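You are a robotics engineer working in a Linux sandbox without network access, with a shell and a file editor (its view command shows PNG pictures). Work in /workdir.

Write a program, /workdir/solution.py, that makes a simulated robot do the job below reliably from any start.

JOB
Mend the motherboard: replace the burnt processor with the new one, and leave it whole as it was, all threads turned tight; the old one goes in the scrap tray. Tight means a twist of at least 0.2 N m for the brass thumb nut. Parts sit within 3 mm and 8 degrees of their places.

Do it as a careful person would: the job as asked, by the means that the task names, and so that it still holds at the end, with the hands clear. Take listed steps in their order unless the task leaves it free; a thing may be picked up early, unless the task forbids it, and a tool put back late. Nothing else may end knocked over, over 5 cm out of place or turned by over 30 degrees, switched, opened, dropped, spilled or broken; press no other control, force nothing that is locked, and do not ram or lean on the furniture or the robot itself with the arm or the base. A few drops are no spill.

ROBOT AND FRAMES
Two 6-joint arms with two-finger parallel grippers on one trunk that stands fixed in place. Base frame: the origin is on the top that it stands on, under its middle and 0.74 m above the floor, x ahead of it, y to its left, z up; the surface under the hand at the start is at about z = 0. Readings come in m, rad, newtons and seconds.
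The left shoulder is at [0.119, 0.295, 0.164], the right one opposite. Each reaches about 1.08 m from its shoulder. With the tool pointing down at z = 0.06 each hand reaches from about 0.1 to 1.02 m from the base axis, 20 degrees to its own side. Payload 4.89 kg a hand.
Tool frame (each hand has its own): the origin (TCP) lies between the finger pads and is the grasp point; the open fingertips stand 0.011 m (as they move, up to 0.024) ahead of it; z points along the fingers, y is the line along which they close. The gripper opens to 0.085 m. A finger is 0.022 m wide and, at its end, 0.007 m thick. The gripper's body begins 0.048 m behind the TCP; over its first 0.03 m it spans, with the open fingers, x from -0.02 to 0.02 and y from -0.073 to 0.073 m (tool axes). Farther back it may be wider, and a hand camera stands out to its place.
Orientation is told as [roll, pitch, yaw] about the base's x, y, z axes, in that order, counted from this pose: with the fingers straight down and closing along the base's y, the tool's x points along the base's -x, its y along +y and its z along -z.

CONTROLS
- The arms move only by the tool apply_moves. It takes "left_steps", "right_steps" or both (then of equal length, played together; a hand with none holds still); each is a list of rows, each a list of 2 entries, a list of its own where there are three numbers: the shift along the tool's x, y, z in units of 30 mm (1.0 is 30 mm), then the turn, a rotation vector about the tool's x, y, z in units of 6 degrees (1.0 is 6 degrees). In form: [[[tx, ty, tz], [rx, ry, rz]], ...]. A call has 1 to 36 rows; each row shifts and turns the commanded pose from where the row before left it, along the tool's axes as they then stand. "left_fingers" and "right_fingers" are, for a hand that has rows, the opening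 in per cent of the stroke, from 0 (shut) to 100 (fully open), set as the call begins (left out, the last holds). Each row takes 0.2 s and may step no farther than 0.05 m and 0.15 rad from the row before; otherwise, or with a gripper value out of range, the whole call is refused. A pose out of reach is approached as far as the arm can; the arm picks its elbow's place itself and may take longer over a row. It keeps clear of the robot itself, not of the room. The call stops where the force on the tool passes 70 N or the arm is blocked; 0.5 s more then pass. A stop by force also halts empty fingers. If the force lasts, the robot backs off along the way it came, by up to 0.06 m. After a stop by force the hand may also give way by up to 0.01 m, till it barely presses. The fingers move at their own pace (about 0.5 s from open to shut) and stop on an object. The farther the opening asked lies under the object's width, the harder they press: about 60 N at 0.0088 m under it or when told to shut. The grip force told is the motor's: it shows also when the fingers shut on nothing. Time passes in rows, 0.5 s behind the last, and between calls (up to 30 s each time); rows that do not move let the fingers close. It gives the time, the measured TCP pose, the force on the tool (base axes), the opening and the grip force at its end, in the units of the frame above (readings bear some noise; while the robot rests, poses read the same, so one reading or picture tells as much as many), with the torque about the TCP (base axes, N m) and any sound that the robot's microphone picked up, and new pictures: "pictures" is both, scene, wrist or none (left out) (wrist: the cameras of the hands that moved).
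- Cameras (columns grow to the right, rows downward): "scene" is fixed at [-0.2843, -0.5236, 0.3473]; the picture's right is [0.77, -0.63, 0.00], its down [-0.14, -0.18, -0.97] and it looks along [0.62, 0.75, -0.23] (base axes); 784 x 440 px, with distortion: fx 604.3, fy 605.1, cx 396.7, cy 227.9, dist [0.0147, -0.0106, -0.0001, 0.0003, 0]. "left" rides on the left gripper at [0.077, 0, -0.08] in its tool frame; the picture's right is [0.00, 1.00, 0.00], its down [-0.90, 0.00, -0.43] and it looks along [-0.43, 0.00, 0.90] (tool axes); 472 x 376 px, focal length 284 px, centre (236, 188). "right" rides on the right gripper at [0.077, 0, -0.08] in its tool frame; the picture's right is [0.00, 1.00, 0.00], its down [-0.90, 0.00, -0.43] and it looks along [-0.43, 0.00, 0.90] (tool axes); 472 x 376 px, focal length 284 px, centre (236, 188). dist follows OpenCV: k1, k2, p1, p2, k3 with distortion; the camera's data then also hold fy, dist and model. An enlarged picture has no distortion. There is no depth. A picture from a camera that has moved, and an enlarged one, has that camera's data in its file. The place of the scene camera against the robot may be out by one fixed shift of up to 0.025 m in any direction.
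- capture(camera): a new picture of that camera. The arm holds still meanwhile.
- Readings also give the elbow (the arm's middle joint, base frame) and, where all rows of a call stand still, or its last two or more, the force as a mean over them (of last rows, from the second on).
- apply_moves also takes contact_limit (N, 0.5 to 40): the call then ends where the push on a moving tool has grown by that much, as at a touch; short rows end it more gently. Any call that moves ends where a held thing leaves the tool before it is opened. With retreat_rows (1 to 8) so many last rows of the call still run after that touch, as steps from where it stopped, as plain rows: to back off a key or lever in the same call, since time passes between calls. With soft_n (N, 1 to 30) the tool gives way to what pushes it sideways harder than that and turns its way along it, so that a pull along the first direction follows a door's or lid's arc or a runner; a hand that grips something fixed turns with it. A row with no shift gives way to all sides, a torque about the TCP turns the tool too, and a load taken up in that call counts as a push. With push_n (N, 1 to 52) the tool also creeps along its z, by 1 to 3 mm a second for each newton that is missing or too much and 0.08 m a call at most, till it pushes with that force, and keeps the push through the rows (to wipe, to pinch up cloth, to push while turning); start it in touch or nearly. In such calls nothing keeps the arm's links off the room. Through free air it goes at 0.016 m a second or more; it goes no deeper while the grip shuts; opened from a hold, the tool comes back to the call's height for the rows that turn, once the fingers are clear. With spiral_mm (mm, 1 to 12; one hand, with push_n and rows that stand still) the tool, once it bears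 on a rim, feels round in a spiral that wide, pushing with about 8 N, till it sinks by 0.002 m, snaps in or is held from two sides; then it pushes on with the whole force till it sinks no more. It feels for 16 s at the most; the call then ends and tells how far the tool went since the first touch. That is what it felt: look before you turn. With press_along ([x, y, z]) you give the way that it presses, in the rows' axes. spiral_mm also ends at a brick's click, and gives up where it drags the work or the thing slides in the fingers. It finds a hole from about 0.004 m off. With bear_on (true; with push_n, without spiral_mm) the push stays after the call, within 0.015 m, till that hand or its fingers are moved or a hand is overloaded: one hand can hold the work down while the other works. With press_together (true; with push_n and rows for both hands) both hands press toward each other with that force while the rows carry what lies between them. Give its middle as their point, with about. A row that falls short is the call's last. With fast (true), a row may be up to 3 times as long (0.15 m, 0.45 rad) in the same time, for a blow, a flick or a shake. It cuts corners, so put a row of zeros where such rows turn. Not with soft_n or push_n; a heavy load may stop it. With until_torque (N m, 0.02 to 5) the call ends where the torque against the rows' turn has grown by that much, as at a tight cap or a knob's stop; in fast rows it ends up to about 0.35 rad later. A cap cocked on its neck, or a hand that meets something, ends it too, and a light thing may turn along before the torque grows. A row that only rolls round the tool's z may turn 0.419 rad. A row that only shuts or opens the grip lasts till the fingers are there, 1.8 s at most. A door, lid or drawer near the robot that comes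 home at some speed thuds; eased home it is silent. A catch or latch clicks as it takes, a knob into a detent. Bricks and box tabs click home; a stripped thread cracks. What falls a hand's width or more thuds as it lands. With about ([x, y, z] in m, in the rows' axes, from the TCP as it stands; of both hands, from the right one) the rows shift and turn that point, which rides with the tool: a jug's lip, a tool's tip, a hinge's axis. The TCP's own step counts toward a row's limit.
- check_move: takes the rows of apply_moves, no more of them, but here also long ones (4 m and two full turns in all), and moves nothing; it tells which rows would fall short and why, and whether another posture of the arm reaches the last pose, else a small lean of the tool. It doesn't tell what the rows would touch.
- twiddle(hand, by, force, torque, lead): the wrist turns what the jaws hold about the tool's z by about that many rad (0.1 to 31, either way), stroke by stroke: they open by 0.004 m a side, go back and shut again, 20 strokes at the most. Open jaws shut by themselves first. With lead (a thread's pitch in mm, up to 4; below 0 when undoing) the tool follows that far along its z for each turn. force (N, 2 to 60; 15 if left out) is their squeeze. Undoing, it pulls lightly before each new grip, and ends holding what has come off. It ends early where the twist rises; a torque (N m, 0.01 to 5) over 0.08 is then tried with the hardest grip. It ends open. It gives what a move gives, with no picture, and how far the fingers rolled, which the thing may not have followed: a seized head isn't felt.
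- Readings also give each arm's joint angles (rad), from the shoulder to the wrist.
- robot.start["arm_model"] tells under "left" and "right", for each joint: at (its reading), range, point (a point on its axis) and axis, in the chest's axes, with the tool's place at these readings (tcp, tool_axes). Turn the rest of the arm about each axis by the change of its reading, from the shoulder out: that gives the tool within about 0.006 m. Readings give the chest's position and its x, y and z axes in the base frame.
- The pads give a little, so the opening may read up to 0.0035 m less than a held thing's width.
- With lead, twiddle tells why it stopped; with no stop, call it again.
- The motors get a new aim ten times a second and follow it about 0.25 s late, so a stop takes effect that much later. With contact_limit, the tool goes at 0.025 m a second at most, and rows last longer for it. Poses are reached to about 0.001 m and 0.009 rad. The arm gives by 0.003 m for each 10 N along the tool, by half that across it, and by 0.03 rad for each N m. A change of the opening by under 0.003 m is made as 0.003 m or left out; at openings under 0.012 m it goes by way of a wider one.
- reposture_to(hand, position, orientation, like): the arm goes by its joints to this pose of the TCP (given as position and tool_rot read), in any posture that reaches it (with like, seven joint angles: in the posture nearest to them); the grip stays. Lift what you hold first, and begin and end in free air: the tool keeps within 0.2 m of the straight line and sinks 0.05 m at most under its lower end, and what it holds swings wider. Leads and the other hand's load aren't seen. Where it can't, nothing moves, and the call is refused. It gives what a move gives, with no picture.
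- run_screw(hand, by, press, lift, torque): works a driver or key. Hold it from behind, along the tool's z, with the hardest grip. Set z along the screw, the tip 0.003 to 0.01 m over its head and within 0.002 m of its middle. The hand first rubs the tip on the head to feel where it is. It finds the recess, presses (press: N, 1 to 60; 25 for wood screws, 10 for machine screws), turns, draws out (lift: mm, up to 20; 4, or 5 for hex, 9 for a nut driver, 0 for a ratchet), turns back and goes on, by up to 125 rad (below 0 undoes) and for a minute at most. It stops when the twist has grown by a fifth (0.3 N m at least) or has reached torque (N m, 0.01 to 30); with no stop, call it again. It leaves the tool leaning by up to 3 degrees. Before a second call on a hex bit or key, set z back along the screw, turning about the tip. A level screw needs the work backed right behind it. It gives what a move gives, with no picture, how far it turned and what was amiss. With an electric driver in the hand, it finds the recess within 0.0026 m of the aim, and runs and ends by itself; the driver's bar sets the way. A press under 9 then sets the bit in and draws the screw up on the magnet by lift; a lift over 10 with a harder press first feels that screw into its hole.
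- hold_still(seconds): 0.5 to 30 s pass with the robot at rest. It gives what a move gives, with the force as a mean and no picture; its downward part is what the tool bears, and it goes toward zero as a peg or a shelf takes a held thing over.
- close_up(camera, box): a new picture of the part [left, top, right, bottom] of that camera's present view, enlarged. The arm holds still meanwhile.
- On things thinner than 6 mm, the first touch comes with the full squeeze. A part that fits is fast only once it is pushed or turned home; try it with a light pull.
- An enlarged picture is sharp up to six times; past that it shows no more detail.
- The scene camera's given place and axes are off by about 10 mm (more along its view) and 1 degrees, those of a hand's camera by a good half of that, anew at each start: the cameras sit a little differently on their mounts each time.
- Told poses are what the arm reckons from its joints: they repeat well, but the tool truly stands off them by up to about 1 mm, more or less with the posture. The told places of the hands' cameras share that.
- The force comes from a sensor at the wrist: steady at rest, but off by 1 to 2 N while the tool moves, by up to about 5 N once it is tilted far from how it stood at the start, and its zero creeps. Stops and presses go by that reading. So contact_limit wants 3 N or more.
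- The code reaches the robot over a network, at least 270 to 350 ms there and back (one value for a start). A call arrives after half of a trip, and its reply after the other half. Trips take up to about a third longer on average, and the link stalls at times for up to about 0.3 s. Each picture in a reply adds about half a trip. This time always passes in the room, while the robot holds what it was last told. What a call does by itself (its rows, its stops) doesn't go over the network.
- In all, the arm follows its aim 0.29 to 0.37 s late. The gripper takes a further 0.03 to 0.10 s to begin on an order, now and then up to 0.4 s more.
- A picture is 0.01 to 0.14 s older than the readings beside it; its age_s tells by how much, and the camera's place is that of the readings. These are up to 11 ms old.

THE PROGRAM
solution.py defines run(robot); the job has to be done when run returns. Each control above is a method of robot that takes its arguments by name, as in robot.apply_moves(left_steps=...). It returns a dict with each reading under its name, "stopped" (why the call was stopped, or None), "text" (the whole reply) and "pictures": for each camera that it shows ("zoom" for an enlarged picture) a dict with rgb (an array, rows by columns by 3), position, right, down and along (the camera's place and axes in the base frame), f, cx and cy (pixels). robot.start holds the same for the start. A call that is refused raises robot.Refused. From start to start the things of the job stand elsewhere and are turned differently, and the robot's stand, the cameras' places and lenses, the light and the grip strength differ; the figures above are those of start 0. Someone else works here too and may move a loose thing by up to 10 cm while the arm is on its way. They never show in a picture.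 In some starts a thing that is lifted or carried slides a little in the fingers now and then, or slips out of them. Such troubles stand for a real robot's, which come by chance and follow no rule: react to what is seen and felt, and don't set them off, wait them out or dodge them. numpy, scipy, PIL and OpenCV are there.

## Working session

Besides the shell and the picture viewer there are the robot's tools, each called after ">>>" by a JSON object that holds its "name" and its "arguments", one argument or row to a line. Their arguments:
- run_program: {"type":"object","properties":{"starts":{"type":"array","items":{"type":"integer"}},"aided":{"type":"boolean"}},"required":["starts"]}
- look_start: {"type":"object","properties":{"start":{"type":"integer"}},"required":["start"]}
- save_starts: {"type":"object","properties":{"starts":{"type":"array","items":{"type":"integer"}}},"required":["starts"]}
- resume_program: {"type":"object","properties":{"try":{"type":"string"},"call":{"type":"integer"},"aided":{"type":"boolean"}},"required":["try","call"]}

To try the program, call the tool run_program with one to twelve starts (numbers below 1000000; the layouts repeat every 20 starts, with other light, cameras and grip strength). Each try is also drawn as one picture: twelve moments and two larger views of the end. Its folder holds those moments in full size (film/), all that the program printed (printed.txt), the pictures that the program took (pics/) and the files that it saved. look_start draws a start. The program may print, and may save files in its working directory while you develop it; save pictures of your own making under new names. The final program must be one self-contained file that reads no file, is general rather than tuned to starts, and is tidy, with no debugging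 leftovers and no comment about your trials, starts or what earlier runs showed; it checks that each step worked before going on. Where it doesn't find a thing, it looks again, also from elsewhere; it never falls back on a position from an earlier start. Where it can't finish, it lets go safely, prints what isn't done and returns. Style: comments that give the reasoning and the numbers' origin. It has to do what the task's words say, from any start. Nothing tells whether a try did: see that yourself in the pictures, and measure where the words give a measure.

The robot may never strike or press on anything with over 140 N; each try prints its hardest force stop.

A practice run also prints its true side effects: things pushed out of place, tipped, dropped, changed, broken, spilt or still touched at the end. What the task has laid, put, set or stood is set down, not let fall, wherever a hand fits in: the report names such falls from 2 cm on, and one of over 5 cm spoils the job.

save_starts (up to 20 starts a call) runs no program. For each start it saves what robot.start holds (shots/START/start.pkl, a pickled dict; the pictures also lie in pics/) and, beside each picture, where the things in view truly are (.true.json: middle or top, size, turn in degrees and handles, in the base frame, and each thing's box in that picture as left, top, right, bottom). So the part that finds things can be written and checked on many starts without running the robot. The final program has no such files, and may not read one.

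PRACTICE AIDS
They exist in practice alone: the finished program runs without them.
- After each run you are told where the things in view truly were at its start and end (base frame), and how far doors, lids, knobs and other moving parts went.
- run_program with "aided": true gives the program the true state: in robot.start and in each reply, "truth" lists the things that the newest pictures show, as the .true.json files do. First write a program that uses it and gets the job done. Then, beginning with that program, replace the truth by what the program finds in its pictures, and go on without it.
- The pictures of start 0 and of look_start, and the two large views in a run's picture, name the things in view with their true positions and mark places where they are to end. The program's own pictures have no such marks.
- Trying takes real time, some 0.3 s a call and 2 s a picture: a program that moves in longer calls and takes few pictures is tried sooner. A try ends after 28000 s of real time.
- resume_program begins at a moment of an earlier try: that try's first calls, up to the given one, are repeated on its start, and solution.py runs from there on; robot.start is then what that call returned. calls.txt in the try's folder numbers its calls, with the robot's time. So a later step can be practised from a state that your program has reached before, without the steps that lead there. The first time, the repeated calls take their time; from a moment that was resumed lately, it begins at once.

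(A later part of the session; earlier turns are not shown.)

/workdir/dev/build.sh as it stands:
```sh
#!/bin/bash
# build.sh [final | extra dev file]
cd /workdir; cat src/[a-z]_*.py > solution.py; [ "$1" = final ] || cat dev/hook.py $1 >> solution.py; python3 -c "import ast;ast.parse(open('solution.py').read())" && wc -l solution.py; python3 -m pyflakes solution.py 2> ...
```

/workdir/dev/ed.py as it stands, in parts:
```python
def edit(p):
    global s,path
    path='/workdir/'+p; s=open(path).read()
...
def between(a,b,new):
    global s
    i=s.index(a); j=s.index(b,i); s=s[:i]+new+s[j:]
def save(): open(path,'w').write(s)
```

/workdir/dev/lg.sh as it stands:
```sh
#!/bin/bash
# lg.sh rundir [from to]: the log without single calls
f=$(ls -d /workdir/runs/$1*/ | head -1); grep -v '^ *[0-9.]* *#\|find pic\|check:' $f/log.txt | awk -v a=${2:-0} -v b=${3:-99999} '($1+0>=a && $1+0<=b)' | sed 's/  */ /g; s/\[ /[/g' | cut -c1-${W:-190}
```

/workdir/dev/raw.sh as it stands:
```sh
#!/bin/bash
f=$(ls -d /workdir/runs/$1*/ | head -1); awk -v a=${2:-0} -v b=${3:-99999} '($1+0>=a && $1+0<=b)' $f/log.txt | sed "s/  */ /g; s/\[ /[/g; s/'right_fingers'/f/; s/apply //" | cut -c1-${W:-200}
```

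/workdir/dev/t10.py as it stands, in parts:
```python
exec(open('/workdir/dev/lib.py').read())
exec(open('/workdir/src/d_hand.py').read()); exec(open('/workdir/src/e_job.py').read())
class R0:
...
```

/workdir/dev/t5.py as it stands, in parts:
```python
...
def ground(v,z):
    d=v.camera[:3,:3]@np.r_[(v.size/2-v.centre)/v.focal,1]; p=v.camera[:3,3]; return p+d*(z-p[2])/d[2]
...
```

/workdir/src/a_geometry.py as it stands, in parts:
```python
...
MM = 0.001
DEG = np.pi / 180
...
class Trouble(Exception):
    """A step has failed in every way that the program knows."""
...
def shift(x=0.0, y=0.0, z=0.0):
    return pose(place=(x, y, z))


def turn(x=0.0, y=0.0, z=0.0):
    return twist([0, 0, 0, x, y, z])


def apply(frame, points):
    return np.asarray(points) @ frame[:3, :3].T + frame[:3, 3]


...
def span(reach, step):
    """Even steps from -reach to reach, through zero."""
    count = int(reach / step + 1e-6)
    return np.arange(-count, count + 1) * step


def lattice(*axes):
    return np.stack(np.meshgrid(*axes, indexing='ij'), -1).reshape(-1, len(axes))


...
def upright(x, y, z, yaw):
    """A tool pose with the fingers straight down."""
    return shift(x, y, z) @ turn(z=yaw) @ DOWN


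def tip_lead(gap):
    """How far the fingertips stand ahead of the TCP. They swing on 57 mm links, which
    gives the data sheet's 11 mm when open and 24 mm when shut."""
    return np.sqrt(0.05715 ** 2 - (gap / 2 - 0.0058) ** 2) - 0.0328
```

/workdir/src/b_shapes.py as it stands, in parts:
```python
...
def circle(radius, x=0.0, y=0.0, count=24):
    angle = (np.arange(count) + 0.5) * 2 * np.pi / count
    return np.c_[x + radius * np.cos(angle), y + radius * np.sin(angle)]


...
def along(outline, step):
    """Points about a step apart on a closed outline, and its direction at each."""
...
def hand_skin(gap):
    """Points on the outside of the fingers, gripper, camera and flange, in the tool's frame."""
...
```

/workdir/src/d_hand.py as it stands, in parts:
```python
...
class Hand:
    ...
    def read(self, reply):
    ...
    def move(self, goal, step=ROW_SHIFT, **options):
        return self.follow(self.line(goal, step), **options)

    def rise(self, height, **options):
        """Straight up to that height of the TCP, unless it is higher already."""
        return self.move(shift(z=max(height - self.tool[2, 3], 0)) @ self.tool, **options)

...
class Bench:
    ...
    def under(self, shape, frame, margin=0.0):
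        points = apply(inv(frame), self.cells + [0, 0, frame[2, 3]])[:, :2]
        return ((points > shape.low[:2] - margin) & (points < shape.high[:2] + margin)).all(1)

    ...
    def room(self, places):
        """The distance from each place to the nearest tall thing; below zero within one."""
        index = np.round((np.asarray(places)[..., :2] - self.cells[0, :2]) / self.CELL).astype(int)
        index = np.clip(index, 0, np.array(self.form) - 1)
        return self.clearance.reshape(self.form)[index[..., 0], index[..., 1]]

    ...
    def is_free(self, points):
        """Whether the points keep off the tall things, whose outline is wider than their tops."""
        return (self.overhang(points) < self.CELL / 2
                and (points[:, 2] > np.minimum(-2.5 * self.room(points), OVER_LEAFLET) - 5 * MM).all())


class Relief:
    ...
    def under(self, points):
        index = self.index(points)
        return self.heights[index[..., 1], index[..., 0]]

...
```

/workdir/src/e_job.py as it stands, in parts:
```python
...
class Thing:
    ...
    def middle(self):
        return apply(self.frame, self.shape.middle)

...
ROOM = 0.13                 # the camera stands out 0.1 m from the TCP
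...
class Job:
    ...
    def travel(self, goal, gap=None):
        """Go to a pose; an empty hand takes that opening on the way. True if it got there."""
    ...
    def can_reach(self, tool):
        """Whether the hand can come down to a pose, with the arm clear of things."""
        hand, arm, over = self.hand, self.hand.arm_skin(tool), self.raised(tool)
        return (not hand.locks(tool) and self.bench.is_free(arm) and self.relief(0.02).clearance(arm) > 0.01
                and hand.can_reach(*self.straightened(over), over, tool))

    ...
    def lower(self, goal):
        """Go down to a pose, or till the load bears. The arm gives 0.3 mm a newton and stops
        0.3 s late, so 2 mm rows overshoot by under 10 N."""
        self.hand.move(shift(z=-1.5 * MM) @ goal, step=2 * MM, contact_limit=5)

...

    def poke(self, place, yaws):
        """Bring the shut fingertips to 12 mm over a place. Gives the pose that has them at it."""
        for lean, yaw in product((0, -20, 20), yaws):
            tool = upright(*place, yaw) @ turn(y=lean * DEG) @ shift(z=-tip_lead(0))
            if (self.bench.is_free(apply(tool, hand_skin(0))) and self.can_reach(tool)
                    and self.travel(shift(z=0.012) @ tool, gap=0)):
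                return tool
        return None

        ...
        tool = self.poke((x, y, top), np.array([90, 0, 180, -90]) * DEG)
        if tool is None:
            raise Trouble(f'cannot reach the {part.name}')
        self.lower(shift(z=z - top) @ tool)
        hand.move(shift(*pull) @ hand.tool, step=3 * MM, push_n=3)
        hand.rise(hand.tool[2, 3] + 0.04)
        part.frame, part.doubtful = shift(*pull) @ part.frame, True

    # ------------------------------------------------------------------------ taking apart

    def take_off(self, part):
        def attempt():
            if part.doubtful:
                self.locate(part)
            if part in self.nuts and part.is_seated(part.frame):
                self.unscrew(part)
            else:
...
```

```bash
cd /workdir && W=230 dev/lg.sh 022_start19
```

```text
 0.0 /workdir/runs/022_start19 None
 0.0 RESUME 021_start19 55 the fan taken off fan {'fan': array([164., 104., 105., 13.]), 'tray': array([800, 800, 0, 0]), 'pad': array([800, 800, 0, 0])}
 0.0 TAKE_OFF fan
 0.0 LOCATE fan
 0.0 PRINT Looking for the fan.
 89.5 SUSPECTS pic 4 [[101, 80, 0], [107, 94, 25], [-18, 17, 25]] T [175 147 30] y-70.0 t21
 115.3 INSPECT fan False at [101. 80. 0.] pic 17 best mid [90.4 35.4 -8.9] tilt 96 col 0.80 met 0.41 t 10 T [175 147 30] y-70.0 t21
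 115.3 INSPECT fan False at [-18. 17. 25.] pic 17 best mid [90.4 35.4 -8.9] tilt 96 col 0.80 met 0.41 t 10 T [175 147 30] y-70.0 t21
 149.7 INSPECT fan True at [164. 104. 30.] pic 34 best mid [175.2 147.3 29.1] tilt 21 col 0.93 met 0.76 t 10 took mid [175. 147. 29.] tilt 21 T [175 147 30] y-70.0 t21
 149.7 PICK fan
 149.7 LOCATE fan
 149.7 PRINT Looking for the fan.
 166.2 SUSPECTS pic 38 [[165, 119, 0], [184, 140, 25], [207, 138, 0]] T [175 147 30] y-70.0 t21
 190.1 INSPECT fan True at [165. 119. -0.] pic 50 best mid [175.4 147.3 29.3] tilt 21 col 0.85 met 0.75 t 10 took mid [175. 147. 29.] tilt 21 T [175 147 30] y-70.0 t21
 190.1 SET_RIGHT fan
 219.1 FREE_PLACE fan
 219.1 PLACE [180. 230. 1.8][0. 0. 18.6]
 219.1 SET_DOWN fan
 230.5 LOCATE fan
 230.5 PRINT Looking for the fan.
 238.7 SUSPECTS pic 69 [[180, 230, 0], [164, 206, 25], [164, 231, 25]] T [179 230 15] y-72.0 t0
 259.0 INSPECT fan True at [180. 230. -0.] pic 84 best mid [179.6 230.1 14.9] tilt 0 col 0.89 met 0.84 t 11 took mid [180. 230. 15.] tilt 0 T [179 230 15] y-72.0 t0
 280.0 GRIP fan [179.6 230.1 -0.1][-0.1 -0. 18.5] in tool [-0.4 0.1 21.9] T [179 230 15] y-72.0 t0
 282.4 FREE_PLACE fan
 282.4 PLACE [180. 230. 0.][0. 0. 18.4]
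 282.4 SET_DOWN fan
 291.0 LOCATE fan
 293.1 SIGHT fan True [180.3 230. -0.1][-0.1 -0. 18.4] T [180 230 15] y-72.0 t0
 293.1 PRINT steps done
 293.1 WITHDRAW 
```

>>> {"name": "resume_program", "arguments": {
  "try": "runs/021_start22",
  "call": 553,
  "aided": true
}}

```text
start 22: the program ran to its end; ended at 1487 s after 328 calls; force stops 0; side effects: none; picture: runs/023_start22/film.png
truly, at the start (base frame, m): new processor middle [0.029, -0.203, 0.019], turned -59.0 degrees; heat sink middle [0.165, -0.05, 0.044], turned -90.0 degrees; clamp bar middle [0.165, -0.05, 0.06], turned -90.0 degrees; brass thumb nut middle [0.165, 0.0, 0.073], turned -90.0 degrees; brass thumb nut middle [0.165, -0.1, 0.073], turned -90.0 degrees; cooling fan middle [0.165, -0.05, 0.083], turned -90.0 degrees; burnt processor middle [0.165, -0.05, 0.029], turned -90.0 degrees; scrap tray inside top [0.238, -0.237, 0.004], turned 80.0 degrees; cooler leaflet middle [0.497, -0.058, 0.133], turned -110.0 degrees
truly, at the end (base frame, m): new processor middle [0.165, -0.05, 0.029], turned -89.0 degrees; heat sink middle [0.165, -0.05, 0.045], turned -90.0 degrees; clamp bar middle [0.2, 0.314, 0.007], turned -97.0 degrees; brass thumb nut middle [0.26, 0.199, 0.008], turned 74.0 degrees; brass thumb nut middle [0.28, 0.11, 0.008], turned 52.0 degrees; cooling fan middle [0.169, 0.13, 0.015], turned -89.0 degrees; burnt processor middle [0.238, -0.238, 0.007], turned -9.0 degrees; scrap tray inside top [0.238, -0.237, 0.004], turned 80.0 degrees
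0 Looking for the clamp bar.
999 Looking for the clamp bar.
1044 Looking for the clamp bar.
1090 Looking for the clamp bar.
1137 Looking for the clamp bar.
1185 Looking for the clamp bar.
1251 Looking for the clamp bar.
1299 Looking for the clamp bar.
1367 Looking for the clamp bar.
1414 Looking for the clamp bar.
1482 cannot grip the clamp bar
```

```bash
cd /workdir && W=230 dev/lg.sh 023_start22 | head -60; dev/raw.sh 023_start22 1025 1046 | grep -v check
```

```text
 0.0 /workdir/runs/023_start22 None
 0.0 RESUME 021_start22 553 the clamp bar put on clamp bar {'fan': array([170., 130., -0., 0.]), 'nut0': array([280., 110., 0., 0.]), 'nut1': array([260., 199., 0., -1.]), 'bar': array([227., 59., 59., 0.]), 'tray': array([238., -
 0.0 PUT_ON clamp bar
 0.0 PICK clamp bar
 0.0 LOCATE clamp bar
 0.0 PRINT Looking for the clamp bar.
 943.7 SUSPECTS pic 4 [[232, 50, 0], [229, 27, 0], [229, 13, 0]] T [234 54 21] y-97.0 t88
 966.5 INSPECT clamp bar True at [232. 50. 0.] pic 16 best mid [233.7 53.8 20.7] tilt 90 col 0.93 met 0.81 t 5 took mid [234. 54. 21.] tilt 90 T [234 54 21] y-97.0 t88
 966.5 SET_RIGHT clamp bar
 984.9 FREE_PLACE clamp bar
 984.9 PLACE [235. 309.4 9.7][-123.8 7.2 123.8]
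 984.9 SET_DOWN clamp bar
 999.7 LOCATE clamp bar
 999.7 PRINT Looking for the clamp bar.
1003.7 SUSPECTS pic 40 [[230, 313, 0]] T [230 310 7] y-97.0 t90
1026.5 INSPECT clamp bar True at [230. 313. -0.] pic 52 best mid [230.5 310.6 7. ] tilt 90 col 0.94 met 0.86 t 5 took mid [231. 311. 7.] tilt 90 T [230 310 7] y-97.0 t90
1026.5 SET_RIGHT clamp bar
1026.5 TOPPLE clamp bar
1044.5 LOCATE clamp bar
1044.5 PRINT Looking for the clamp bar.
1050.3 SUSPECTS pic 63 [[221, 311, 0], [219, 290, 0]] T [221 311 7] y-97.0 t90
1073.0 INSPECT clamp bar True at [221. 311. -0.] pic 75 best mid [221.4 311.4 6.7] tilt 90 col 0.94 met 0.85 t 5 took mid [221. 311. 7.] tilt 90 T [221 311 7] y-97.0 t90
1073.0 SET_RIGHT clamp bar
1073.0 TOPPLE clamp bar
1090.7 LOCATE clamp bar
1090.7 PRINT Looking for the clamp bar.
1096.7 SUSPECTS pic 86 [[213, 314, 0], [209, 290, 25]] T [212 312 7] y-97.0 t90
1119.3 INSPECT clamp bar True at [213. 314. 0.] pic 98 best mid [212.1 312.1 7.2] tilt 90 col 0.94 met 0.85 t 5 took mid [212. 312. 7.] tilt 90 T [212 312 7] y-97.0 t90
1119.3 SET_RIGHT clamp bar
1119.3 TOPPLE clamp bar
1137.3 LOCATE clamp bar
1137.3 PRINT Looking for the clamp bar.
1143.4 SUSPECTS pic 109 [[203, 317, 0]] T [202 313 7] y-97.0 t90
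1164.1 INSPECT clamp bar True at [203. 317. 0.] pic 122 best mid [202.3 313.6 7.4] tilt 90 col 0.95 met 0.84 t 5 took mid [202. 314. 7.] tilt 90 T [202 313 7] y-97.0 t90
1164.1 SET_RIGHT clamp bar
1164.1 TOPPLE clamp bar
1185.8 LOCATE clamp bar
1185.8 PRINT Looking for the clamp bar.
1192.0 SUSPECTS pic 134 [[212, 315, 0]] T [212 312 7] y-97.0 t90
1206.1 PRINT no way to [212.5 315.3 110. ][0. 0. -30.]
1225.8 INSPECT clamp bar True at [212. 315. 0.] pic 153 best mid [211.8 312. 6.9] tilt 90 col 0.89 met 0.90 t 5 took mid [212. 312. 7.] tilt 90 T [212 312 7] y-97.0 t90
1225.8 SET_RIGHT clamp bar
1225.8 TOPPLE clamp bar
1251.6 LOCATE clamp bar
1251.6 PRINT Looking for the clamp bar.
1257.7 SUSPECTS pic 165 [[201, 317, 0]] T [200 314 7] y-98.0 t90
1278.3 INSPECT clamp bar True at [201. 317. 0.] pic 178 best mid [200.3 314.1 6.9] tilt 90 col 0.95 met 0.85 t 5 took mid [200. 314. 7.] tilt 90 T [200 314 7] y-98.0 t90
1278.3 SET_RIGHT clamp bar
1278.3 TOPPLE clamp bar
1299.7 LOCATE clamp bar
1299.7 PRINT Looking for the clamp bar.
1305.7 SUSPECTS pic 190 [[210, 316, 0], [209, 300, 0]] T [209 313 7] y-97.0 t90
1312.8 PRINT no way to [209.6 315.9 110. ][0. 0. -30.]
1341.5 INSPECT clamp bar True at [210. 316. 0.] pic 236 best mid [209.2 312.8 7.4] tilt 90 col 0.91 met 0.92 t 5 took mid [209. 313. 7.] tilt 90 T [209 313 7] y-97.0 t90
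1341.5 SET_RIGHT clamp bar
1341.5 TOPPLE clamp bar
1367.0 LOCATE clamp bar
1367.0 PRINT Looking for the clamp bar.
1373.0 SUSPECTS pic 248 [[202, 315, 0]] T [201 314 7] y-97.0 t90
1393.7 INSPECT clamp bar True at [202. 315. 0.] pic 261 best mid [201.3 314.1 7. ] tilt 90 col 0.94 met 0.85 t 5 took mid [201. 314. 7.] tilt 90 T [201 314 7] y-97.0 t90
1026.5 #51 35 {f: 100.0} [230.3 313. 109.7] [0. 0.2 180. ] F [-0.5, -0.7, -1.1] Mz -0.01 gap 84.7 0.1 
1026.5 #52 close_up [0, 5, 465, 376] 
1026.5 INSPECT clamp bar True at [230. 313. -0.] pic 52 best mid [230.5 310.6 7. ] tilt 90 col 0.94 met 0.86 t 5 took mid [231. 311. 7.] tilt 90 T [230 310 7] y-97.0 t90
1026.5 SET_RIGHT clamp bar
1026.5 TOPPLE clamp bar
1035.9 #55 9 {f: 0.0} [250.5 308.1 46.7] [0.1 0.1 173.2] F [-0.9, -0.6, -1.0] Mz 0.0 gap 0.0 42.9 
1038.5 #56 8 {'contact_limit': 5} [250.2 308.2 34.6] [0.2 0.1 173.2] F [-0.6, -1.1, -0.1] Mz 0.0 gap 0.0 43.1 
1040.0 #57 3 {'contact_limit': 5} [246.4 308.8 34.7] [-0.3 0. 173.2] F [-0.4, -0.7, -1.3] Mz 0.01 gap 0.0 43.1 
1043.0 #58 10 {'contact_limit': 5} [230.5 309.9 40.2] [-0.3 0. 173.2] F [-0.4, -0.4, -0.8] Mz -0.02 gap 0.0 43.2 
1044.5 #59 2 [230.8 310. 80.5] [0. -0.3 173.2] F [-0.9, -0.4, -1.4] Mz -0.02 gap 0.0 43.3 
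1044.5 LOCATE clamp bar
1044.5 PRINT Looking for the clamp bar.
```

```bash
cd /workdir && python3 - <<'EOF'
exec(open('/workdir/dev/ed.py').read())
edit('src/e_job.py')
between('''    def poke(self, place, yaws):''','''    # ------------------------------------------------------------------------ taking apart''','''    def stroke(self, part, aside, pull, yaws):
        """Rest the shut fingertips on a part's top, that far from its middle, and draw them along.
        False if they cannot get there."""
        hand, (x, y, z) = self.hand, part.middle() + aside
        top = apply(part.frame, part.shape.skin)[:, 2].max()
        for lean, yaw in product((0, -20, 20), yaws):
            tool = upright(x, y, top, yaw) @ turn(y=lean * DEG) @ shift(z=-tip_lead(0))
            if (self.bench.is_free(apply(tool, hand_skin(0))) and self.can_reach(tool)
                    and self.travel(shift(z=0.012) @ tool, gap=0)):
                break
        else:
            return False
        self.lower(shift(z=z - top) @ tool)
        hand.move(shift(*pull) @ hand.tool, step=3 * MM, push_n=3)
        hand.rise(hand.tool[2, 3] + 0.04)
        part.frame, part.doubtful = shift(*pull) @ part.frame, True
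        return True

    def topple(self, bar):
        """Tip the bar off its narrow side, if there is room. Pushed, it only slides; so the fingers
        press on the last 2.5 mm of its top and draw that away. Their edge is 11 mm from the TCP."""
        swept = apply(bar.frame, bar.shape.middle + lattice([0], span(0.06, 0.01), span(0.04, 0.005)))
        if self.relief(3 * MM, bar).under(swept).any():
            return False
        yaw = np.arctan2(bar.frame[1, 2], bar.frame[0, 2])
        return any(self.stroke(bar, 13.5 * MM * way, 12 * MM * way, (yaw, yaw + np.pi))
                   for way in np.outer((1, -1), (np.cos(yaw), np.sin(yaw), 0)))

    def drag_out(self, part):
        """Draw a part that the fingers cannot get round towards open ground."""
        relief, outside = self.relief(14 * MM, part), apply(part.frame, part.shape.skin)

        def crowding(pull):
            return (relief.under(outside + pull).mean() + 0.1 * np.linalg.norm(pull)
                    + 0.3 * max(ROOM - self.bench.room(part.middle() + pull), 0))

        pulls = [np.r_[pull, 0] for reach in (0.015, 0.03) for pull in circle(reach, count=16)]
        if not self.stroke(part, 0, min(pulls, key=crowding), np.array([90, 0, 180, -90]) * DEG):
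            raise Trouble(f'cannot reach the {part.name}')

''')
save()
EOF
dev/build.sh dev/auto.py
```

```text
2139 solution.py
```

>>> {"name": "resume_program", "arguments": {
  "try": "runs/021_start22",
  "call": 553,
  "aided": true
}}

```text
start 22: the program ran to its end; ended at 1127 s after 103 calls; force stops 0; side effects: none; picture: runs/024_start22/film.png
truly, at the start (base frame, m): new processor middle [0.029, -0.203, 0.019], turned -59.0 degrees; heat sink middle [0.165, -0.05, 0.044], turned -90.0 degrees; clamp bar middle [0.165, -0.05, 0.06], turned -90.0 degrees; brass thumb nut middle [0.165, 0.0, 0.073], turned -90.0 degrees; brass thumb nut middle [0.165, -0.1, 0.073], turned -90.0 degrees; cooling fan middle [0.165, -0.05, 0.083], turned -90.0 degrees; burnt processor middle [0.165, -0.05, 0.029], turned -90.0 degrees; scrap tray inside top [0.238, -0.237, 0.004], turned 80.0 degrees; cooler leaflet middle [0.497, -0.058, 0.133], turned -110.0 degrees
truly, at the end (base frame, m): new processor middle [0.165, -0.05, 0.029], turned -89.0 degrees; heat sink middle [0.165, -0.05, 0.045], turned -90.0 degrees; clamp bar middle [0.165, -0.05, 0.061], turned -90.0 degrees; brass thumb nut middle [0.26, 0.199, 0.008], turned 74.0 degrees; brass thumb nut middle [0.28, 0.11, 0.008], turned 52.0 degrees; cooling fan middle [0.169, 0.13, 0.015], turned -89.0 degrees; burnt processor middle [0.238, -0.238, 0.007], turned -9.0 degrees; scrap tray inside top [0.238, -0.237, 0.004], turned 80.0 degrees; scrap tray middle [0.238, -0.237, 0.013], turned 80.0 degrees; pink pad middle [0.029, -0.203, 0.008], turned -59.0 degrees; cooler leaflet middle [0.497, -0.058, 0.133], turned -110.0 degrees
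0 Looking for the clamp bar.
1000 Looking for the clamp bar.
1042 Looking for the clamp bar.
1122 steps done
```

```bash
cd /workdir && W=200 dev/lg.sh 024_start22 1020 1130; dev/raw.sh 024_start22 1030 1043 | grep -v check
```

```text
1027.3 INSPECT clamp bar True at [230. 312. -0.] pic 52 best mid [230.3 310.1 7.2] tilt 90 col 0.93 met 0.84 t 5 took mid [230. 310. 7.] tilt 90 T [230 310 7] y-96.0 t90
1027.3 SET_RIGHT clamp bar
1027.3 TOPPLE clamp bar
1042.9 LOCATE clamp bar
1042.9 PRINT Looking for the clamp bar.
1049.0 SUSPECTS pic 62 [[224, 311, 0], [220, 289, 25], [224, 320, 25]] T [223 311 5] y-97.0 t0
1071.5 INSPECT clamp bar True at [224. 311. -0.] pic 74 best mid [223.8 310.8 5.1] tilt 0 col 1.00 met 0.89 t 5 took mid [224. 311. 5.] tilt 0 T [223 311 5] y-97.0 t0
1088.1 GRIP clamp bar [223.9 310.7 0.1][0.1 -0. -6.7] in tool [-0.2 0. 27.8] T [223 311 5] y-97.0 t0
1090.5 OFFER clamp bar
1098.0 HELD clamp bar change [-0.1 -0.3 0. ][0.3 -0. 0.1] middle [164.9 -50.2 108.6][0.4 -0.3 -0. ] T [165 -50 109] y-90.0 t0
1109.8 HELD clamp bar change [0. -0.3 -0.1][-0.2 0. 0. ] middle [164.9 -49.8 60.6][-0.2 0.1 -0. ] T [165 -50 61] y-90.0 t0
1122.7 MISFIT clamp bar 1.09 [0.4 -0.1 -0.1][0.5 -4. 0. ] T [165 -50 61] y-90.0 t0
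1122.7 PRINT steps done
1122.7 WITHDRAW 
1036.8 #55 9 {f: 0.0} [216.8 311. 50.3] [0.1 -0.3 174. ] F [-0.2, -0.7, -0.4] Mz 0.0 gap 0.0 43.6 
1039.5 #56 12 {'contact_limit': 5} [216.5 311.8 37.7] [0.1 -0.3 173.5] F [-0.5, -1.1, 0.2] Mz 0.0 gap 0.0 42.7 >> stopped in row 10 (right hand): the force on the tool changed by as much as was asked;
1041.6 #57 5 {'push_n': 3} [205.2 312.6 35.2] [0. 0.2 173.5] F [-0.6, -0.4, -0.2] Mz 0.01 gap 0.0 43.3 
1042.9 #58 2 [205.3 312.5 75.2] [0. 0.2 173.5] F [-1.3, -0.8, -1.2] Mz -0.01 gap 0.0 42.9 
1042.9 LOCATE clamp bar
1042.9 PRINT Looking for the clamp bar.
```

>>> {"name": "resume_program", "arguments": {
  "try": "runs/021_start37",
  "call": 350,
  "aided": true
}}

```text
start 37: the program ran to its end; ended at 710 s after 48 calls; force stops 0; side effects: none; picture: runs/025_start37/film.png
truly, at the start (base frame, m): new processor middle [0.104, 0.0, 0.019], turned -71.0 degrees; heat sink middle [0.165, 0.15, 0.044], turned -90.0 degrees; clamp bar middle [0.165, 0.15, 0.06], turned -90.0 degrees; brass thumb nut middle [0.165, 0.2, 0.073], turned -90.0 degrees; brass thumb nut middle [0.165, 0.1, 0.073], turned -90.0 degrees; cooling fan middle [0.165, 0.15, 0.083], turned -90.0 degrees; scrap tray inside top [0.25, -0.12, 0.004], turned -90.0 degrees; cooler leaflet middle [0.496, 0.034, 0.133], turned -95.0 degrees; scrap tray middle [0.25, -0.12, 0.013], turned -90.0 degrees; pink pad middle [0.104, 0.0, 0.008], turned -71.0 degrees
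truly, at the end (base frame, m): new processor middle [0.104, 0.0, 0.019], turned -71.0 degrees; heat sink middle [0.41, -0.31, 0.013], turned -90.0 degrees; clamp bar middle [0.29, -0.26, 0.005], turned -91.0 degrees; brass thumb nut middle [0.21, 0.31, 0.008], turned -67.0 degrees; brass thumb nut middle [0.2, -0.001, 0.008], turned 74.0 degrees; cooling fan middle [0.13, -0.12, 0.015], turned -90.0 degrees; burnt processor middle [0.25, -0.119, 0.007], turned -90.0 degrees; scrap tray inside top [0.25, -0.12, 0.004], turned -90.0 degrees; scrap tray middle [0.25, -0.12, 0.013], turned -90.0 degrees; pink pad middle [0.104, 0.0, 0.008], turned -71.0 degrees; cooler leaflet middle [0.496, 0.034, 0.133], turned -95.0 degrees
620 Looking for the burnt processor.
705 steps done
```

>>> {"name": "resume_program", "arguments": {
  "try": "runs/021_start36",
  "call": 448,
  "aided": true
}}

```text
start 36: the program ran to its end; ended at 1124 s after 133 calls; force stops 0; side effects: none; picture: runs/026_start36/film.png
truly, at the start (base frame, m): new processor middle [0.04, -0.11, 0.019], turned -118.0 degrees; heat sink middle [0.165, 0.1, 0.044], turned -90.0 degrees; clamp bar middle [0.165, 0.1, 0.06], turned -90.0 degrees; brass thumb nut middle [0.165, 0.15, 0.073], turned -90.0 degrees; brass thumb nut middle [0.165, 0.05, 0.073], turned -90.0 degrees; cooling fan middle [0.165, 0.1, 0.083], turned -90.0 degrees; scrap tray inside top [0.25, -0.17, 0.004], turned -90.0 degrees; cooler leaflet middle [0.488, 0.101, 0.133], turned -102.0 degrees; scrap tray middle [0.25, -0.17, 0.013], turned -90.0 degrees
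truly, at the end (base frame, m): new processor middle [0.165, 0.1, 0.029], turned -90.0 degrees; heat sink middle [0.33, -0.339, 0.013], turned -90.0 degrees; clamp bar middle [0.371, -0.219, 0.005], turned -90.0 degrees; brass thumb nut middle [0.3, 0.29, 0.008], turned 52.0 degrees; brass thumb nut middle [0.16, -0.06, 0.008], turned 81.0 degrees; cooling fan middle [0.19, 0.271, 0.015], turned -135.0 degrees; burnt processor middle [0.25, -0.17, 0.007], turned -180.0 degrees; scrap tray inside top [0.25, -0.17, 0.004], turned -90.0 degrees; cooler leaflet middle [0.488, 0.101, 0.133], turned -102.0 degrees; pink pad middle [0.04, -0.109, 0.008], turned -118.0 degrees; scrap tray middle [0.25, -0.17, 0.013], turned -90.0 degrees
0 Looking for the new processor.
918 Looking for the new processor.
997 Looking for the new processor.
1119 steps done
```

```bash
cd /workdir && grep -c "leant\|blocked" runs/02[2-6]*/log.txt; W=170 dev/lg.sh 026_start36 | sed -n 3,40p; cp -r src src_v5; dev/build.sh
```

```text
runs/022_start19/log.txt:0
runs/023_start22/log.txt:0
runs/024_start22/log.txt:0
runs/025_start37/log.txt:0
runs/026_start36/log.txt:0
 0.0 PUT_ON new processor
 0.0 PICK new processor
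 0.0 LOCATE new processor
 0.0 PRINT Looking for the new processor.
 877.1 SUSPECTS pic 4 [[121, -32, 0], [165, 113, 0], [359, -69, 25]] T [121 -31 3] y83.0 t180
 900.5 INSPECT new processor True at [121. -32. -0.] pic 16 best mid [121. -31.6 2.5] tilt 180 col 0.96 met 0.78 t 5 took mid [121. -32. 2.] tilt 180 T [121 -31 3] y83.0 
 900.5 SET_RIGHT new processor
 900.5 DRAG_OUT new processor
 918.7 LOCATE new processor
 918.7 PRINT Looking for the new processor.
 923.1 SUSPECTS pic 26 [[113, -44, 0], [169, 117, 0], [-70, 227, 25]] T [113 -43 3] y83.0 t180
 946.8 INSPECT new processor True at [113. -44. 0.] pic 38 best mid [113.4 -43.1 2.2] tilt 180 col 0.90 met 0.67 t 5 took mid [113. -43. 2.] tilt 180 T [113 -43 3] y83.0 
 946.8 SET_RIGHT new processor
 973.5 FREE_PLACE new processor
 973.5 PLACE [479.6 -262.9 19.7][-79.9 4.9 -5.8]
 973.5 SET_DOWN new processor
 997.2 LOCATE new processor
 997.2 PRINT Looking for the new processor.
1005.2 SUSPECTS pic 63 [[477, -281, 0]] T [478 -280 3] y173.0 t0
1024.6 INSPECT new processor True at [477. -281. -0.] pic 75 best mid [477.3 -280.6 1.6] tilt 0 col 1.00 met 0.94 t 5 took mid [477. -281. 3.] tilt 0 T [478 -280 3] y173.
1041.1 GRIP new processor [477.4 -280.4 -0.2][-0.1 0.1 -97.3] in tool [0.6 0.4 23.2] T [478 -280 3] y173.0 t0
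1043.8 OFFER new processor
1055.8 HELD new processor change [0.1 0.1 0.1][-0. -0. 0.1] middle [165.6 100.3 47. ][0.1 -0.3 0.1] T [166 100 47] y-90.0 t0
1065.5 HELD new processor change [0.3 0.2 -0.1][-0.2 -0.1 0.1] middle [164.6 100. 29.1][-0.2 0.1 0.4] T [165 100 29] y-90.0 t0
1079.3 MISFIT new processor 1.45 [0.4 0.3 -1. ][-0.4 -0.8 0.2] T [165 100 29] y-90.0 t0
1079.3 PICK new processor
1079.3 LOCATE new processor
1086.8 SIGHT new processor True [164.9 100.2 25. ][-0.4 -0.8 -0.1] T [165 100 29] y-90.0 t0
1095.0 GRIP new processor [164.8 100.5 25. ][-0. -0. 0.1] in tool [-0.9 0.1 20.2] T [165 100 29] y-90.0 t0
1097.8 OFFER new processor
1099.7 HELD new processor change [0.1 0. 0. ][0. -0. 0.1] middle [164.9 99.6 46.9][-0.1 -0.1 0. ] T [165 99 48] y-90.0 t0
1104.7 HELD new processor change [-0.2 -0.1 0. ][0. 0. 0.] middle [165. 99.9 29.7][-0. -0. 0.1] T [165 100 31] y-90.0 t0
1119.2 MISFIT new processor 0.94 [0.4 -0.4 -0.9][-0.1 0. 0. ] T [165 100 29] y-90.0 t0
1119.2 PRINT steps done
1119.2 WITHDRAW 
2095 solution.py
```

>>> {"name": "run_program", "arguments": {
  "starts": [55,40,49,57,42,46],
  "aided": true
}}

```text
start 55: the program ran to its end; ended at 32 s after 22 calls; force stops 0; side effects: none; picture: runs/027_start55/film.png
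truly, at the start (base frame, m): new processor middle [0.119, -0.067, 0.019], turned -64.0 degrees; heat sink middle [0.165, 0.15, 0.044], turned -90.0 degrees; clamp bar middle [0.165, 0.15, 0.06], turned -90.0 degrees; brass thumb nut middle [0.165, 0.2, 0.073], turned -90.0 degrees; brass thumb nut middle [0.165, 0.1, 0.073], turned -90.0 degrees; cooling fan middle [0.165, 0.15, 0.083], turned -90.0 degrees; scrap tray inside top [0.25, -0.12, 0.004], turned -90.0 degrees; cooler leaflet middle [0.497, 0.076, 0.133], turned -106.0 degrees; scrap tray middle [0.25, -0.12, 0.013], turned -90.0 degrees
truly, at the end (base frame, m): new processor middle [0.119, -0.067, 0.019], turned -64.0 degrees; heat sink middle [0.165, 0.15, 0.044], turned -90.0 degrees; clamp bar middle [0.165, 0.15, 0.06], turned -90.0 degrees; brass thumb nut middle [0.165, 0.2, 0.073], turned -90.0 degrees; brass thumb nut middle [0.165, 0.1, 0.073], turned -90.0 degrees; cooling fan middle [0.165, 0.15, 0.083], turned -90.0 degrees; scrap tray inside top [0.25, -0.12, 0.004], turned -90.0 degrees; cooler leaflet middle [0.497, 0.076, 0.133], turned -106.0 degrees; pink pad middle [0.119, -0.067, 0.008], turned -64.0 degrees; scrap tray middle [0.25, -0.12, 0.013], turned -90.0 degrees
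25 Stopped: cannot make out the board. Not done: the board, tray and new processor found; the fan taken off; the

start 40: the program ran to its end; ended at 30 s after 22 calls; force stops 0; side effects: none; picture: runs/027_start40/film.png
truly, at the start (base frame, m): new processor middle [0.105, -0.071, 0.019], turned -55.0 degrees; heat sink middle [0.165, 0.15, 0.044], turned -90.0 degrees; clamp bar middle [0.165, 0.15, 0.06], turned -90.0 degrees; brass thumb nut middle [0.165, 0.2, 0.073], turned -90.0 degrees; brass thumb nut middle [0.165, 0.1, 0.073], turned -90.0 degrees; cooling fan middle [0.165, 0.15, 0.083], turned -90.0 degrees; scrap tray inside top [0.25, -0.12, 0.004], turned -90.0 degrees; cooler leaflet middle [0.414, 0.262, 0.133], turned -86.0 degrees; scrap tray middle [0.25, -0.12, 0.013], turned -90.0 degrees
truly, at the end (base frame, m): new processor middle [0.105, -0.071, 0.019], turned -55.0 degrees; heat sink middle [0.165, 0.15, 0.044], turned -90.0 degrees; clamp bar middle [0.165, 0.15, 0.06], turned -90.0 degrees; brass thumb nut middle [0.165, 0.2, 0.073], turned -90.0 degrees; brass thumb nut middle [0.165, 0.1, 0.073], turned -90.0 degrees; cooling fan middle [0.165, 0.15, 0.083], turned -90.0 degrees; scrap tray inside top [0.25, -0.12, 0.004], turned -90.0 degrees; cooler leaflet middle [0.414, 0.262, 0.133], turned -86.0 degrees; pink pad middle [0.105, -0.071, 0.008], turned -55.0 degrees; scrap tray middle [0.25, -0.12, 0.013], turned -90.0 degrees
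24 Stopped: cannot make out the board. Not done: the board, tray and new processor found; the fan taken off; the

start 49: the program ran to its end; ended at 30 s after 22 calls; force stops 0; side effects: none; picture: runs/027_start49/film.png
truly, at the start (base frame, m): new processor middle [0.12, -0.001, 0.019], turned -72.0 degrees; heat sink middle [0.165, 0.15, 0.044], turned -90.0 degrees; clamp bar middle [0.165, 0.15, 0.06], turned -90.0 degrees; brass thumb nut middle [0.165, 0.2, 0.073], turned -90.0 degrees; brass thumb nut middle [0.165, 0.1, 0.073], turned -90.0 degrees; cooling fan middle [0.165, 0.15, 0.083], turned -90.0 degrees; scrap tray inside top [0.25, -0.12, 0.004], turned -90.0 degrees; cooler leaflet middle [0.486, 0.268, 0.133], turned -99.0 degrees
truly, at the end (base frame, m): new processor middle [0.12, -0.001, 0.019], turned -72.0 degrees; heat sink middle [0.165, 0.15, 0.044], turned -90.0 degrees; clamp bar middle [0.165, 0.15, 0.06], turned -90.0 degrees; brass thumb nut middle [0.165, 0.2, 0.073], turned -90.0 degrees; brass thumb nut middle [0.165, 0.1, 0.073], turned -90.0 degrees; cooling fan middle [0.165, 0.15, 0.083], turned -90.0 degrees; scrap tray inside top [0.25, -0.12, 0.004], turned -90.0 degrees; pink pad middle [0.12, -0.001, 0.008], turned -72.0 degrees; scrap tray middle [0.25, -0.12, 0.013], turned -90.0 degrees
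24 Stopped: cannot make out the board. Not done: the board, tray and new processor found; the fan taken off; the

start 57: the program ran to its end; ended at 31 s after 22 calls; force stops 0; side effects: none; picture: runs/027_start57/film.png
truly, at the start (base frame, m): new processor middle [0.104, 0.0, 0.019], turned -71.0 degrees; heat sink middle [0.165, 0.15, 0.044], turned -90.0 degrees; clamp bar middle [0.165, 0.15, 0.06], turned -90.0 degrees; brass thumb nut middle [0.165, 0.2, 0.073], turned -90.0 degrees; brass thumb nut middle [0.165, 0.1, 0.073], turned -90.0 degrees; cooling fan middle [0.165, 0.15, 0.083], turned -90.0 degrees; scrap tray inside top [0.25, -0.12, 0.004], turned -90.0 degrees; cooler leaflet middle [0.496, 0.034, 0.133], turned -95.0 degrees; scrap tray middle [0.25, -0.12, 0.013], turned -90.0 degrees
truly, at the end (base frame, m): new processor middle [0.104, 0.0, 0.019], turned -71.0 degrees; heat sink middle [0.165, 0.15, 0.044], turned -90.0 degrees; clamp bar middle [0.165, 0.15, 0.06], turned -90.0 degrees; brass thumb nut middle [0.165, 0.2, 0.073], turned -90.0 degrees; brass thumb nut middle [0.165, 0.1, 0.073], turned -90.0 degrees; cooling fan middle [0.165, 0.15, 0.083], turned -90.0 degrees; scrap tray inside top [0.25, -0.12, 0.004], turned -90.0 degrees; pink pad middle [0.104, 0.0, 0.008], turned -71.0 degrees; cooler leaflet middle [0.496, 0.034, 0.133], turned -95.0 degrees; scrap tray middle [0.25, -0.12, 0.013], turned -90.0 degrees
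25 Stopped: cannot make out the board. Not done: the board, tray and new processor found; the fan taken off; the

start 42: the program ran to its end; ended at 1043 s after 614 calls; force stops 0; side effects: none; picture: runs/027_start42/film.png
truly, at the start (base frame, m): new processor middle [0.029, -0.203, 0.019], turned -59.0 degrees; heat sink middle [0.165, -0.05, 0.044], turned -90.0 degrees; clamp bar middle [0.165, -0.05, 0.06], turned -90.0 degrees; brass thumb nut middle [0.165, 0.0, 0.073], turned -90.0 degrees; brass thumb nut middle [0.165, -0.1, 0.073], turned -90.0 degrees; cooling fan middle [0.165, -0.05, 0.083], turned -90.0 degrees; scrap tray inside top [0.238, -0.237, 0.004], turned 80.0 degrees; cooler leaflet middle [0.497, -0.058, 0.133], turned -110.0 degrees; scrap tray middle [0.238, -0.237, 0.013], turned 80.0 degrees
truly, at the end (base frame, m): heat sink middle [0.165, -0.05, 0.044], turned -90.0 degrees; clamp bar middle [0.166, -0.05, 0.06], turned -90.0 degrees; brass thumb nut middle [0.165, 0.0, 0.073], turned 27.0 degrees; brass thumb nut middle [0.165, -0.1, 0.073], turned 32.0 degrees; cooling fan middle [0.165, -0.05, 0.083], turned -90.0 degrees; burnt processor middle [0.238, -0.237, 0.007], turned -10.0 degrees; scrap tray inside top [0.238, -0.237, 0.004], turned 80.0 degrees; scrap tray middle [0.238, -0.237, 0.013], turned 80.0 degrees; pink pad middle [0.029, -0.203, 0.008], turned -59.0 degrees; cooler leaflet middle [0.497, -0.058, 0.133], turned -110.0 degrees
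1038 The motherboard is mended.

start 46: the program ran to its end; ended at 863 s after 531 calls; force stops 0; side effects: none; picture: runs/027_start46/film.png
truly, at the start (base frame, m): new processor middle [0.046, -0.144, 0.019], turned -64.0 degrees; heat sink middle [0.165, 0.05, 0.044], turned -90.0 degrees; clamp bar middle [0.165, 0.05, 0.06], turned -90.0 degrees; brass thumb nut middle [0.165, 0.1, 0.073], turned -90.0 degrees; brass thumb nut middle [0.165, 0.0, 0.073], turned -90.0 degrees; cooling fan middle [0.165, 0.05, 0.083], turned -90.0 degrees; scrap tray inside top [0.25, -0.22, 0.004], turned -90.0 degrees; cooler leaflet middle [0.423, -0.035, 0.133], turned -90.0 degrees; scrap tray middle [0.25, -0.22, 0.013], turned -90.0 degrees
truly, at the end (base frame, m): heat sink middle [0.165, 0.05, 0.045], turned -90.0 degrees; clamp bar middle [0.165, 0.05, 0.061], turned -90.0 degrees; brass thumb nut middle [0.182, 0.166, 0.013], turned 107.0 degrees; brass thumb nut middle [0.165, 0.0, 0.073], turned -66.0 degrees; cooling fan middle [0.34, -0.379, 0.015], turned -90.0 degrees; burnt processor middle [0.249, -0.22, 0.007], turned 0.0 degrees; scrap tray inside top [0.25, -0.22, 0.004], turned -90.0 degrees; cooler leaflet middle [0.423, -0.035, 0.133], turned -90.0 degrees; pink pad middle [0.046, -0.144, 0.008], turned -64.0 degrees; scrap tray middle [0.25, -0.22, 0.013], turned -90.0 degrees
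380 Looking for the heat sink.
804 The second thumb nut has slipped out of the fingers.
805 Looking for the second thumb nut.
842 Looking for the second thumb nut.
842 Stopped: cannot find the second thumb nut. Not done: the second thumb nut screwed on; the thumb nuts turned ti
```

```bash
cd /workdir; W=260 dev/raw.sh 027_start55 0 40 | grep -v "find pic" | head -40; echo; W=230 dev/raw.sh 027_start46 795 850 | cut -c1-230 | uniq -c | head -70
```

```text
 0.0 /workdir/runs/027_start55 None
 0.0 SURVEY 
 1.3 #1 2 [387.9 -15.3 399.8] [0. 0. 0.] F [-0.1, 0.3, -0.5] Mz -0.02 gap 85.3 0.0 
 5.0 #2 13 {f: 100.0} [420. -520.2 400.1] [-0.1 -0.2 90.2] F [-0.1, 0.5, -1.1] Mz -0.01 gap 85.3 0.1 
 6.7 #3 [420.1 -520. 400.1] [-0.2 -0.1 90.2] F [-0.1, 0.3, -1.0] Mz -0.01 gap 85.3 0.1 
 10.3 #4 [420. -520.1 400.1] [-0.2 -0.1 90.2] F [0.0, 0.4, -1.0] Mz -0.01 gap 85.3 0.1 
 11.7 #5 2 [420.1 -520. 400. ] [0.2 0.3 89.8] F [0.1, 0.1, -1.3] Mz -0.01 gap 85.3 0.1 
 11.7 #6 capture 
 15.2 #7 9 [299.8 -220. 399.9] [-0.3 0. 90.1] F [0.0, 0.2, -0.7] Mz 0.01 gap 85.3 0.0 
 15.2 #8 capture 
 18.0 #9 6 [280.2 0.4 400. ] [0.1 0. 90.1] F [0.0, 0.3, 0.1] Mz 0.0 gap 85.3 0.0 
 18.0 #10 capture 
 18.0 CALIBRATE 
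 25.5 #11 6 [211.8 88.2 400.8] [0. 0.1 90.1] F [-0.2, 0.0, -0.9] Mz 0.0 gap 85.3 0.1 >> right hand out of reach, approached as far as the arm can: row 3 (row 3: the arm would meet the other arm; short by 0.006 m and 0.0 rad)
 25.5 check: right hand would fall short: row 1 (row 1: the arm would meet the other arm; short by 0.173 m and 0.017 rad; no clear posture reac
 25.5 check: right hand would fall short: row 1, 2, 3, 4, 5 (row 1: the arm would meet the other arm; short by 0.011 m and 0.122 rad; no clear 
 25.5 check: right hand would fall short: row 1, 2, 3, 4, 5 (row 1: the arm would meet the other arm; short by 0.005 m and 0.122 rad; no clear 
 25.5 check: right hand would fall short: row 1, 2 (row 1: the arm would meet the other arm; short by 0.042 m and 0.209 rad; no clear posture r
 25.5 check: right hand would fall short: row 1 (row 1: the arm would meet the other arm; short by 0.288 m and 0.017 rad; another posture of th
 25.5 check: right hand would fall short: row 1, 2, 3, 4, 5 (row 1: the arm would meet the other arm; short by 0.011 m and 0.14 rad; no clear p
 25.5 check: right hand would fall short: row 2, 3, 4, 5 (row 2: the arm would meet the other arm; short by 0.011 m and 0.332 rad; no clear pos
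 25.5 check: right hand would fall short: row 2, 3, 4, 5, 6, 7, 8, 9 (row 2: the arm would meet the other arm; short by 0.006 m and 0.227 rad; 
 25.5 check: right hand would fall short: row 2, 3, 4, 5, 6, 7, 8, 9 (row 2: the arm would meet the other arm; short by 0.006 m and 0.227 rad; 
 25.5 PRINT Stopped: cannot make out the board. Not done: the board, tray and new processor found; the fan taken off; the first thumb nut taken off; the second thumb nut taken off; the clamp bar taken off; the heat sink taken off; the burnt processor laid in t
 25.5 WITHDRAW 
 30.2 #21 2 [211.8 88.1 400.8] [0.1 -0.1 90.1] F [-0.3, 0.1, -0.7] Mz 0.0 gap 85.3 0.2 
 31.6 #22 2 {f: 100.0} [211.8 88.1 400.8] [0.1 -0.1 90.1] F [0.0, 0.1, -1.2] Mz 0.0 gap 85.3 0.1 

      1  795.5 #462 2 [170.4 200. 53.8] [0.4 0.1 90.2] F [0.5, -0.4, 0.7] Mz 0.02 gap 38.0 0.1 
      1  797.8 #463 7 {'contact_limit': 5} [169.5 199.3 29.5] [-0.1 -0.3 89.7] F [0.3, -0.2, 0.6] Mz 0.01 gap 38.0 0.1 
      1  799.1 #464 1 {f: 18.4} [169.5 199.3 29.6] [-0.1 -0.3 89.7] F [0.2, -0.6, 0.5] Mz 0.01 gap 25.9 39.0 
      1  799.1 #465 close_up [174, 201, 284, 289] 
      1  799.1 find pic 465 [169.8 200. 0.1][0. -0. -0.3] col 0.77 met 0.85 t 0.1
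      1  799.1 GRIP second thumb nut [169.8 200. 0.1][0. -0. -0.3] in tool [-0.5 -0.3 29.5] T [169 200 8] y24.0 t0 [165 0 73] y-66.0 t0
      1  801.4 #466 4 [169.5 199.4 41.4] [-0.1 -0.3 89.7] F [0.5, -0.3, 0.5] Mz 0.01 gap 25.9 38.6 
      1  801.4 OFFER second thumb nut
      1  804.0 #468 16 [168.5 150. 84.3] [-0.1 -0.2 90.2] F [0.6, 0.4, 0.8] Mz -0.03 gap 16.0 0.0 >> stopped in row 8 (right hand): the held thing left the tool; the commanded pose is now the measured one
      1  804.0 PRINT The second thumb nut has slipped out of the fingers.
      1  805.5 #469 3 [168.6 150.3 134.5] [-0.1 -0.1 90.2] F [1.1, -0.9, 0.4] Mz -0.02 gap 16.0 0.1 
      1  805.5 PICK second thumb nut
      1  805.5 LOCATE second thumb nut
      1  805.5 PRINT Looking for the second thumb nut.
      1  805.5 check: right hand would fall short: row 1 (row 1: the arm would meet the other arm; short by 0.111 m and 0.0 rad; no clear posture reache
      1  805.5 check: right hand would fall short: row 1 (row 1: the arm would meet the other arm; short by 0.163 m and 0.0 rad; no clear posture reache
      1  805.5 check: right hand would fall short: row 1 (row 1: the arm would meet the other arm; short by 0.165 m and 0.0 rad; another posture of the 
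      2  805.5 check: right hand would fall short: row 1, 2 (row 1: the arm would meet the other arm; short by 0.109 m and 0.0 rad; another posture of t
      1  815.9 #477 35 {f: 100.0} [550. -349.7 249. ] [0.1 0.1 90.2] F [0.6, 0.1, 1.0] Mz -0.01 gap 85.1 0.0 
      1  815.9 #478 capture 
      1  815.9 SUSPECTS pic 478 [] T [182 166 13] y107.0 t90 [165 0 73] y-66.0 t0
      1  826.7 #481 36 {f: 100.0} [169.8 151.1 140.6] [-0.2 -0.3 90.2] F [0.4, -0.4, 0.9] Mz -0.02 gap 85.1 0.0 
      1  826.7 #482 close_up [157, 118, 307, 237] 
      1  833.3 #485 23 {f: 100.0} [169.1 150.8 140.3] [0. 0.1 -30.2] F [0.6, -1.1, 0.5] Mz 0.0 gap 85.1 0.0 
      1  833.3 #486 close_up [134, 103, 322, 253] 
      1  842.3 #489 35 {f: 100.0} [168.6 150.8 140.3] [0.3 0.2 179.9] F [0.9, 0.3, 0.0] Mz 0.0 gap 85.1 0.0 
      1  842.3 #490 close_up [154, 119, 305, 239] 
      1  842.3 INSPECT second thumb nut True at [169. 151. 30.] pic 490 best mid [183. 165.5 13.3] tilt 90 col 0.87 met 0.86 t 6 took mid [183. 166. 13.] tilt 90 T [182 166 13] y107.0 t90 [165 0 73] y-66.0 t0
      1  842.3 SET_RIGHT second thumb nut
     10  842.3 check: right hand would fall short: row 1 (row 1: the arm would meet the other arm; short by 0.012 m and 0.0 rad; another posture of the 
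      1  842.3 check: right hand would fall short: row 1, 2 (row 1: the arm would meet the other arm; short by 0.012 m and 0.0 rad; another posture of t
      1  842.3 check: right hand would fall short: row 1 (row 1: the arm would meet the other arm; short by 0.012 m and 0.0 rad; another posture of the 
      1  842.3 check: right hand would fall short: row 1, 2, 3, 4, 5, 6, 7, 8, 9, 10, 11, 12 (row 1: the arm would meet the other arm; short by 0.045 m 
      3  842.3 check: right hand would fall short: row 1, 2, 3, 4, 5, 6, 7, 8, 9, 10, 11, 12 (row 1: the arm would meet the other arm; short by 0.089 m 
      1  842.3 check: right hand would fall short: row 1, 2, 3, 4, 5, 6, 7, 8, 9, 10, 11, 12 (row 1: the arm would meet the other arm; short by 0.045 m 
      4  842.3 check: right hand would fall short: row 1, 2, 3, 4, 5, 6, 7, 8, 9, 10, 11, 12 (row 1: the arm would meet the other arm; short by 0.089 m 
      3  842.3 check: right hand would fall short: row 1, 2, 3, 4, 5, 6, 7, 8, 9, 10, 11, 12, 13, 14 (row 1: the arm would meet the other arm; short by 
      1  842.3 PRINT no way to [195.9 169.5 67.2][-42.2 -6.5 -157.5]
      1  842.3 LOCATE second thumb nut
      1  842.3 PRINT Looking for the second thumb nut.
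      2  842.3 check: right hand would fall short: row 1, 2, 3, 4, 5 (row 1: the arm would meet the other arm; short by 0.11 m and 0.122 rad; no clear p
      1  842.3 check: right hand would fall short: row 1, 2, 3, 4, 5 (row 1: the arm would meet the other arm; short by 0.11 m and 0.122 rad; another po
      1  842.3 check: right hand would fall short: row 1, 2, 3, 4, 5 (row 1: the arm would meet the other arm; short by 0.111 m and 0.122 rad; another p
      1  842.3 check: right hand would fall short: row 1, 2 (row 1: the arm would meet the other arm; short by 0.12 m and 0.122 rad; another posture of 
      1  842.3 check: right hand would fall short: row 1, 2 (row 1: the arm would meet the other arm; short by 0.122 m and 0.122 rad; another posture of
      1  842.3 check: right hand would fall short: row 1, 2 (row 1: the arm would meet the other arm; short by 0.125 m and 0.122 rad; another posture of
      4  842.3 check: right hand would fall short: row 1, 2, 3, 4, 5, 6, 7, 8, 9 (row 1: the arm would meet the other arm; short by 0.11 m and 0.0 rad; 
      3  842.3 check: right hand would fall short: row 1, 2, 3, 4 (row 1: the arm would meet the other arm; short by 0.11 m and 0.0 rad; another posture
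      1  842.3 PRINT Stopped: cannot find the second thumb nut. Not done: the second thumb nut screwed on; the thumb nuts turned tight; the fan pushed on; the scrap tray checked.
      1  842.3 WITHDRAW 
```

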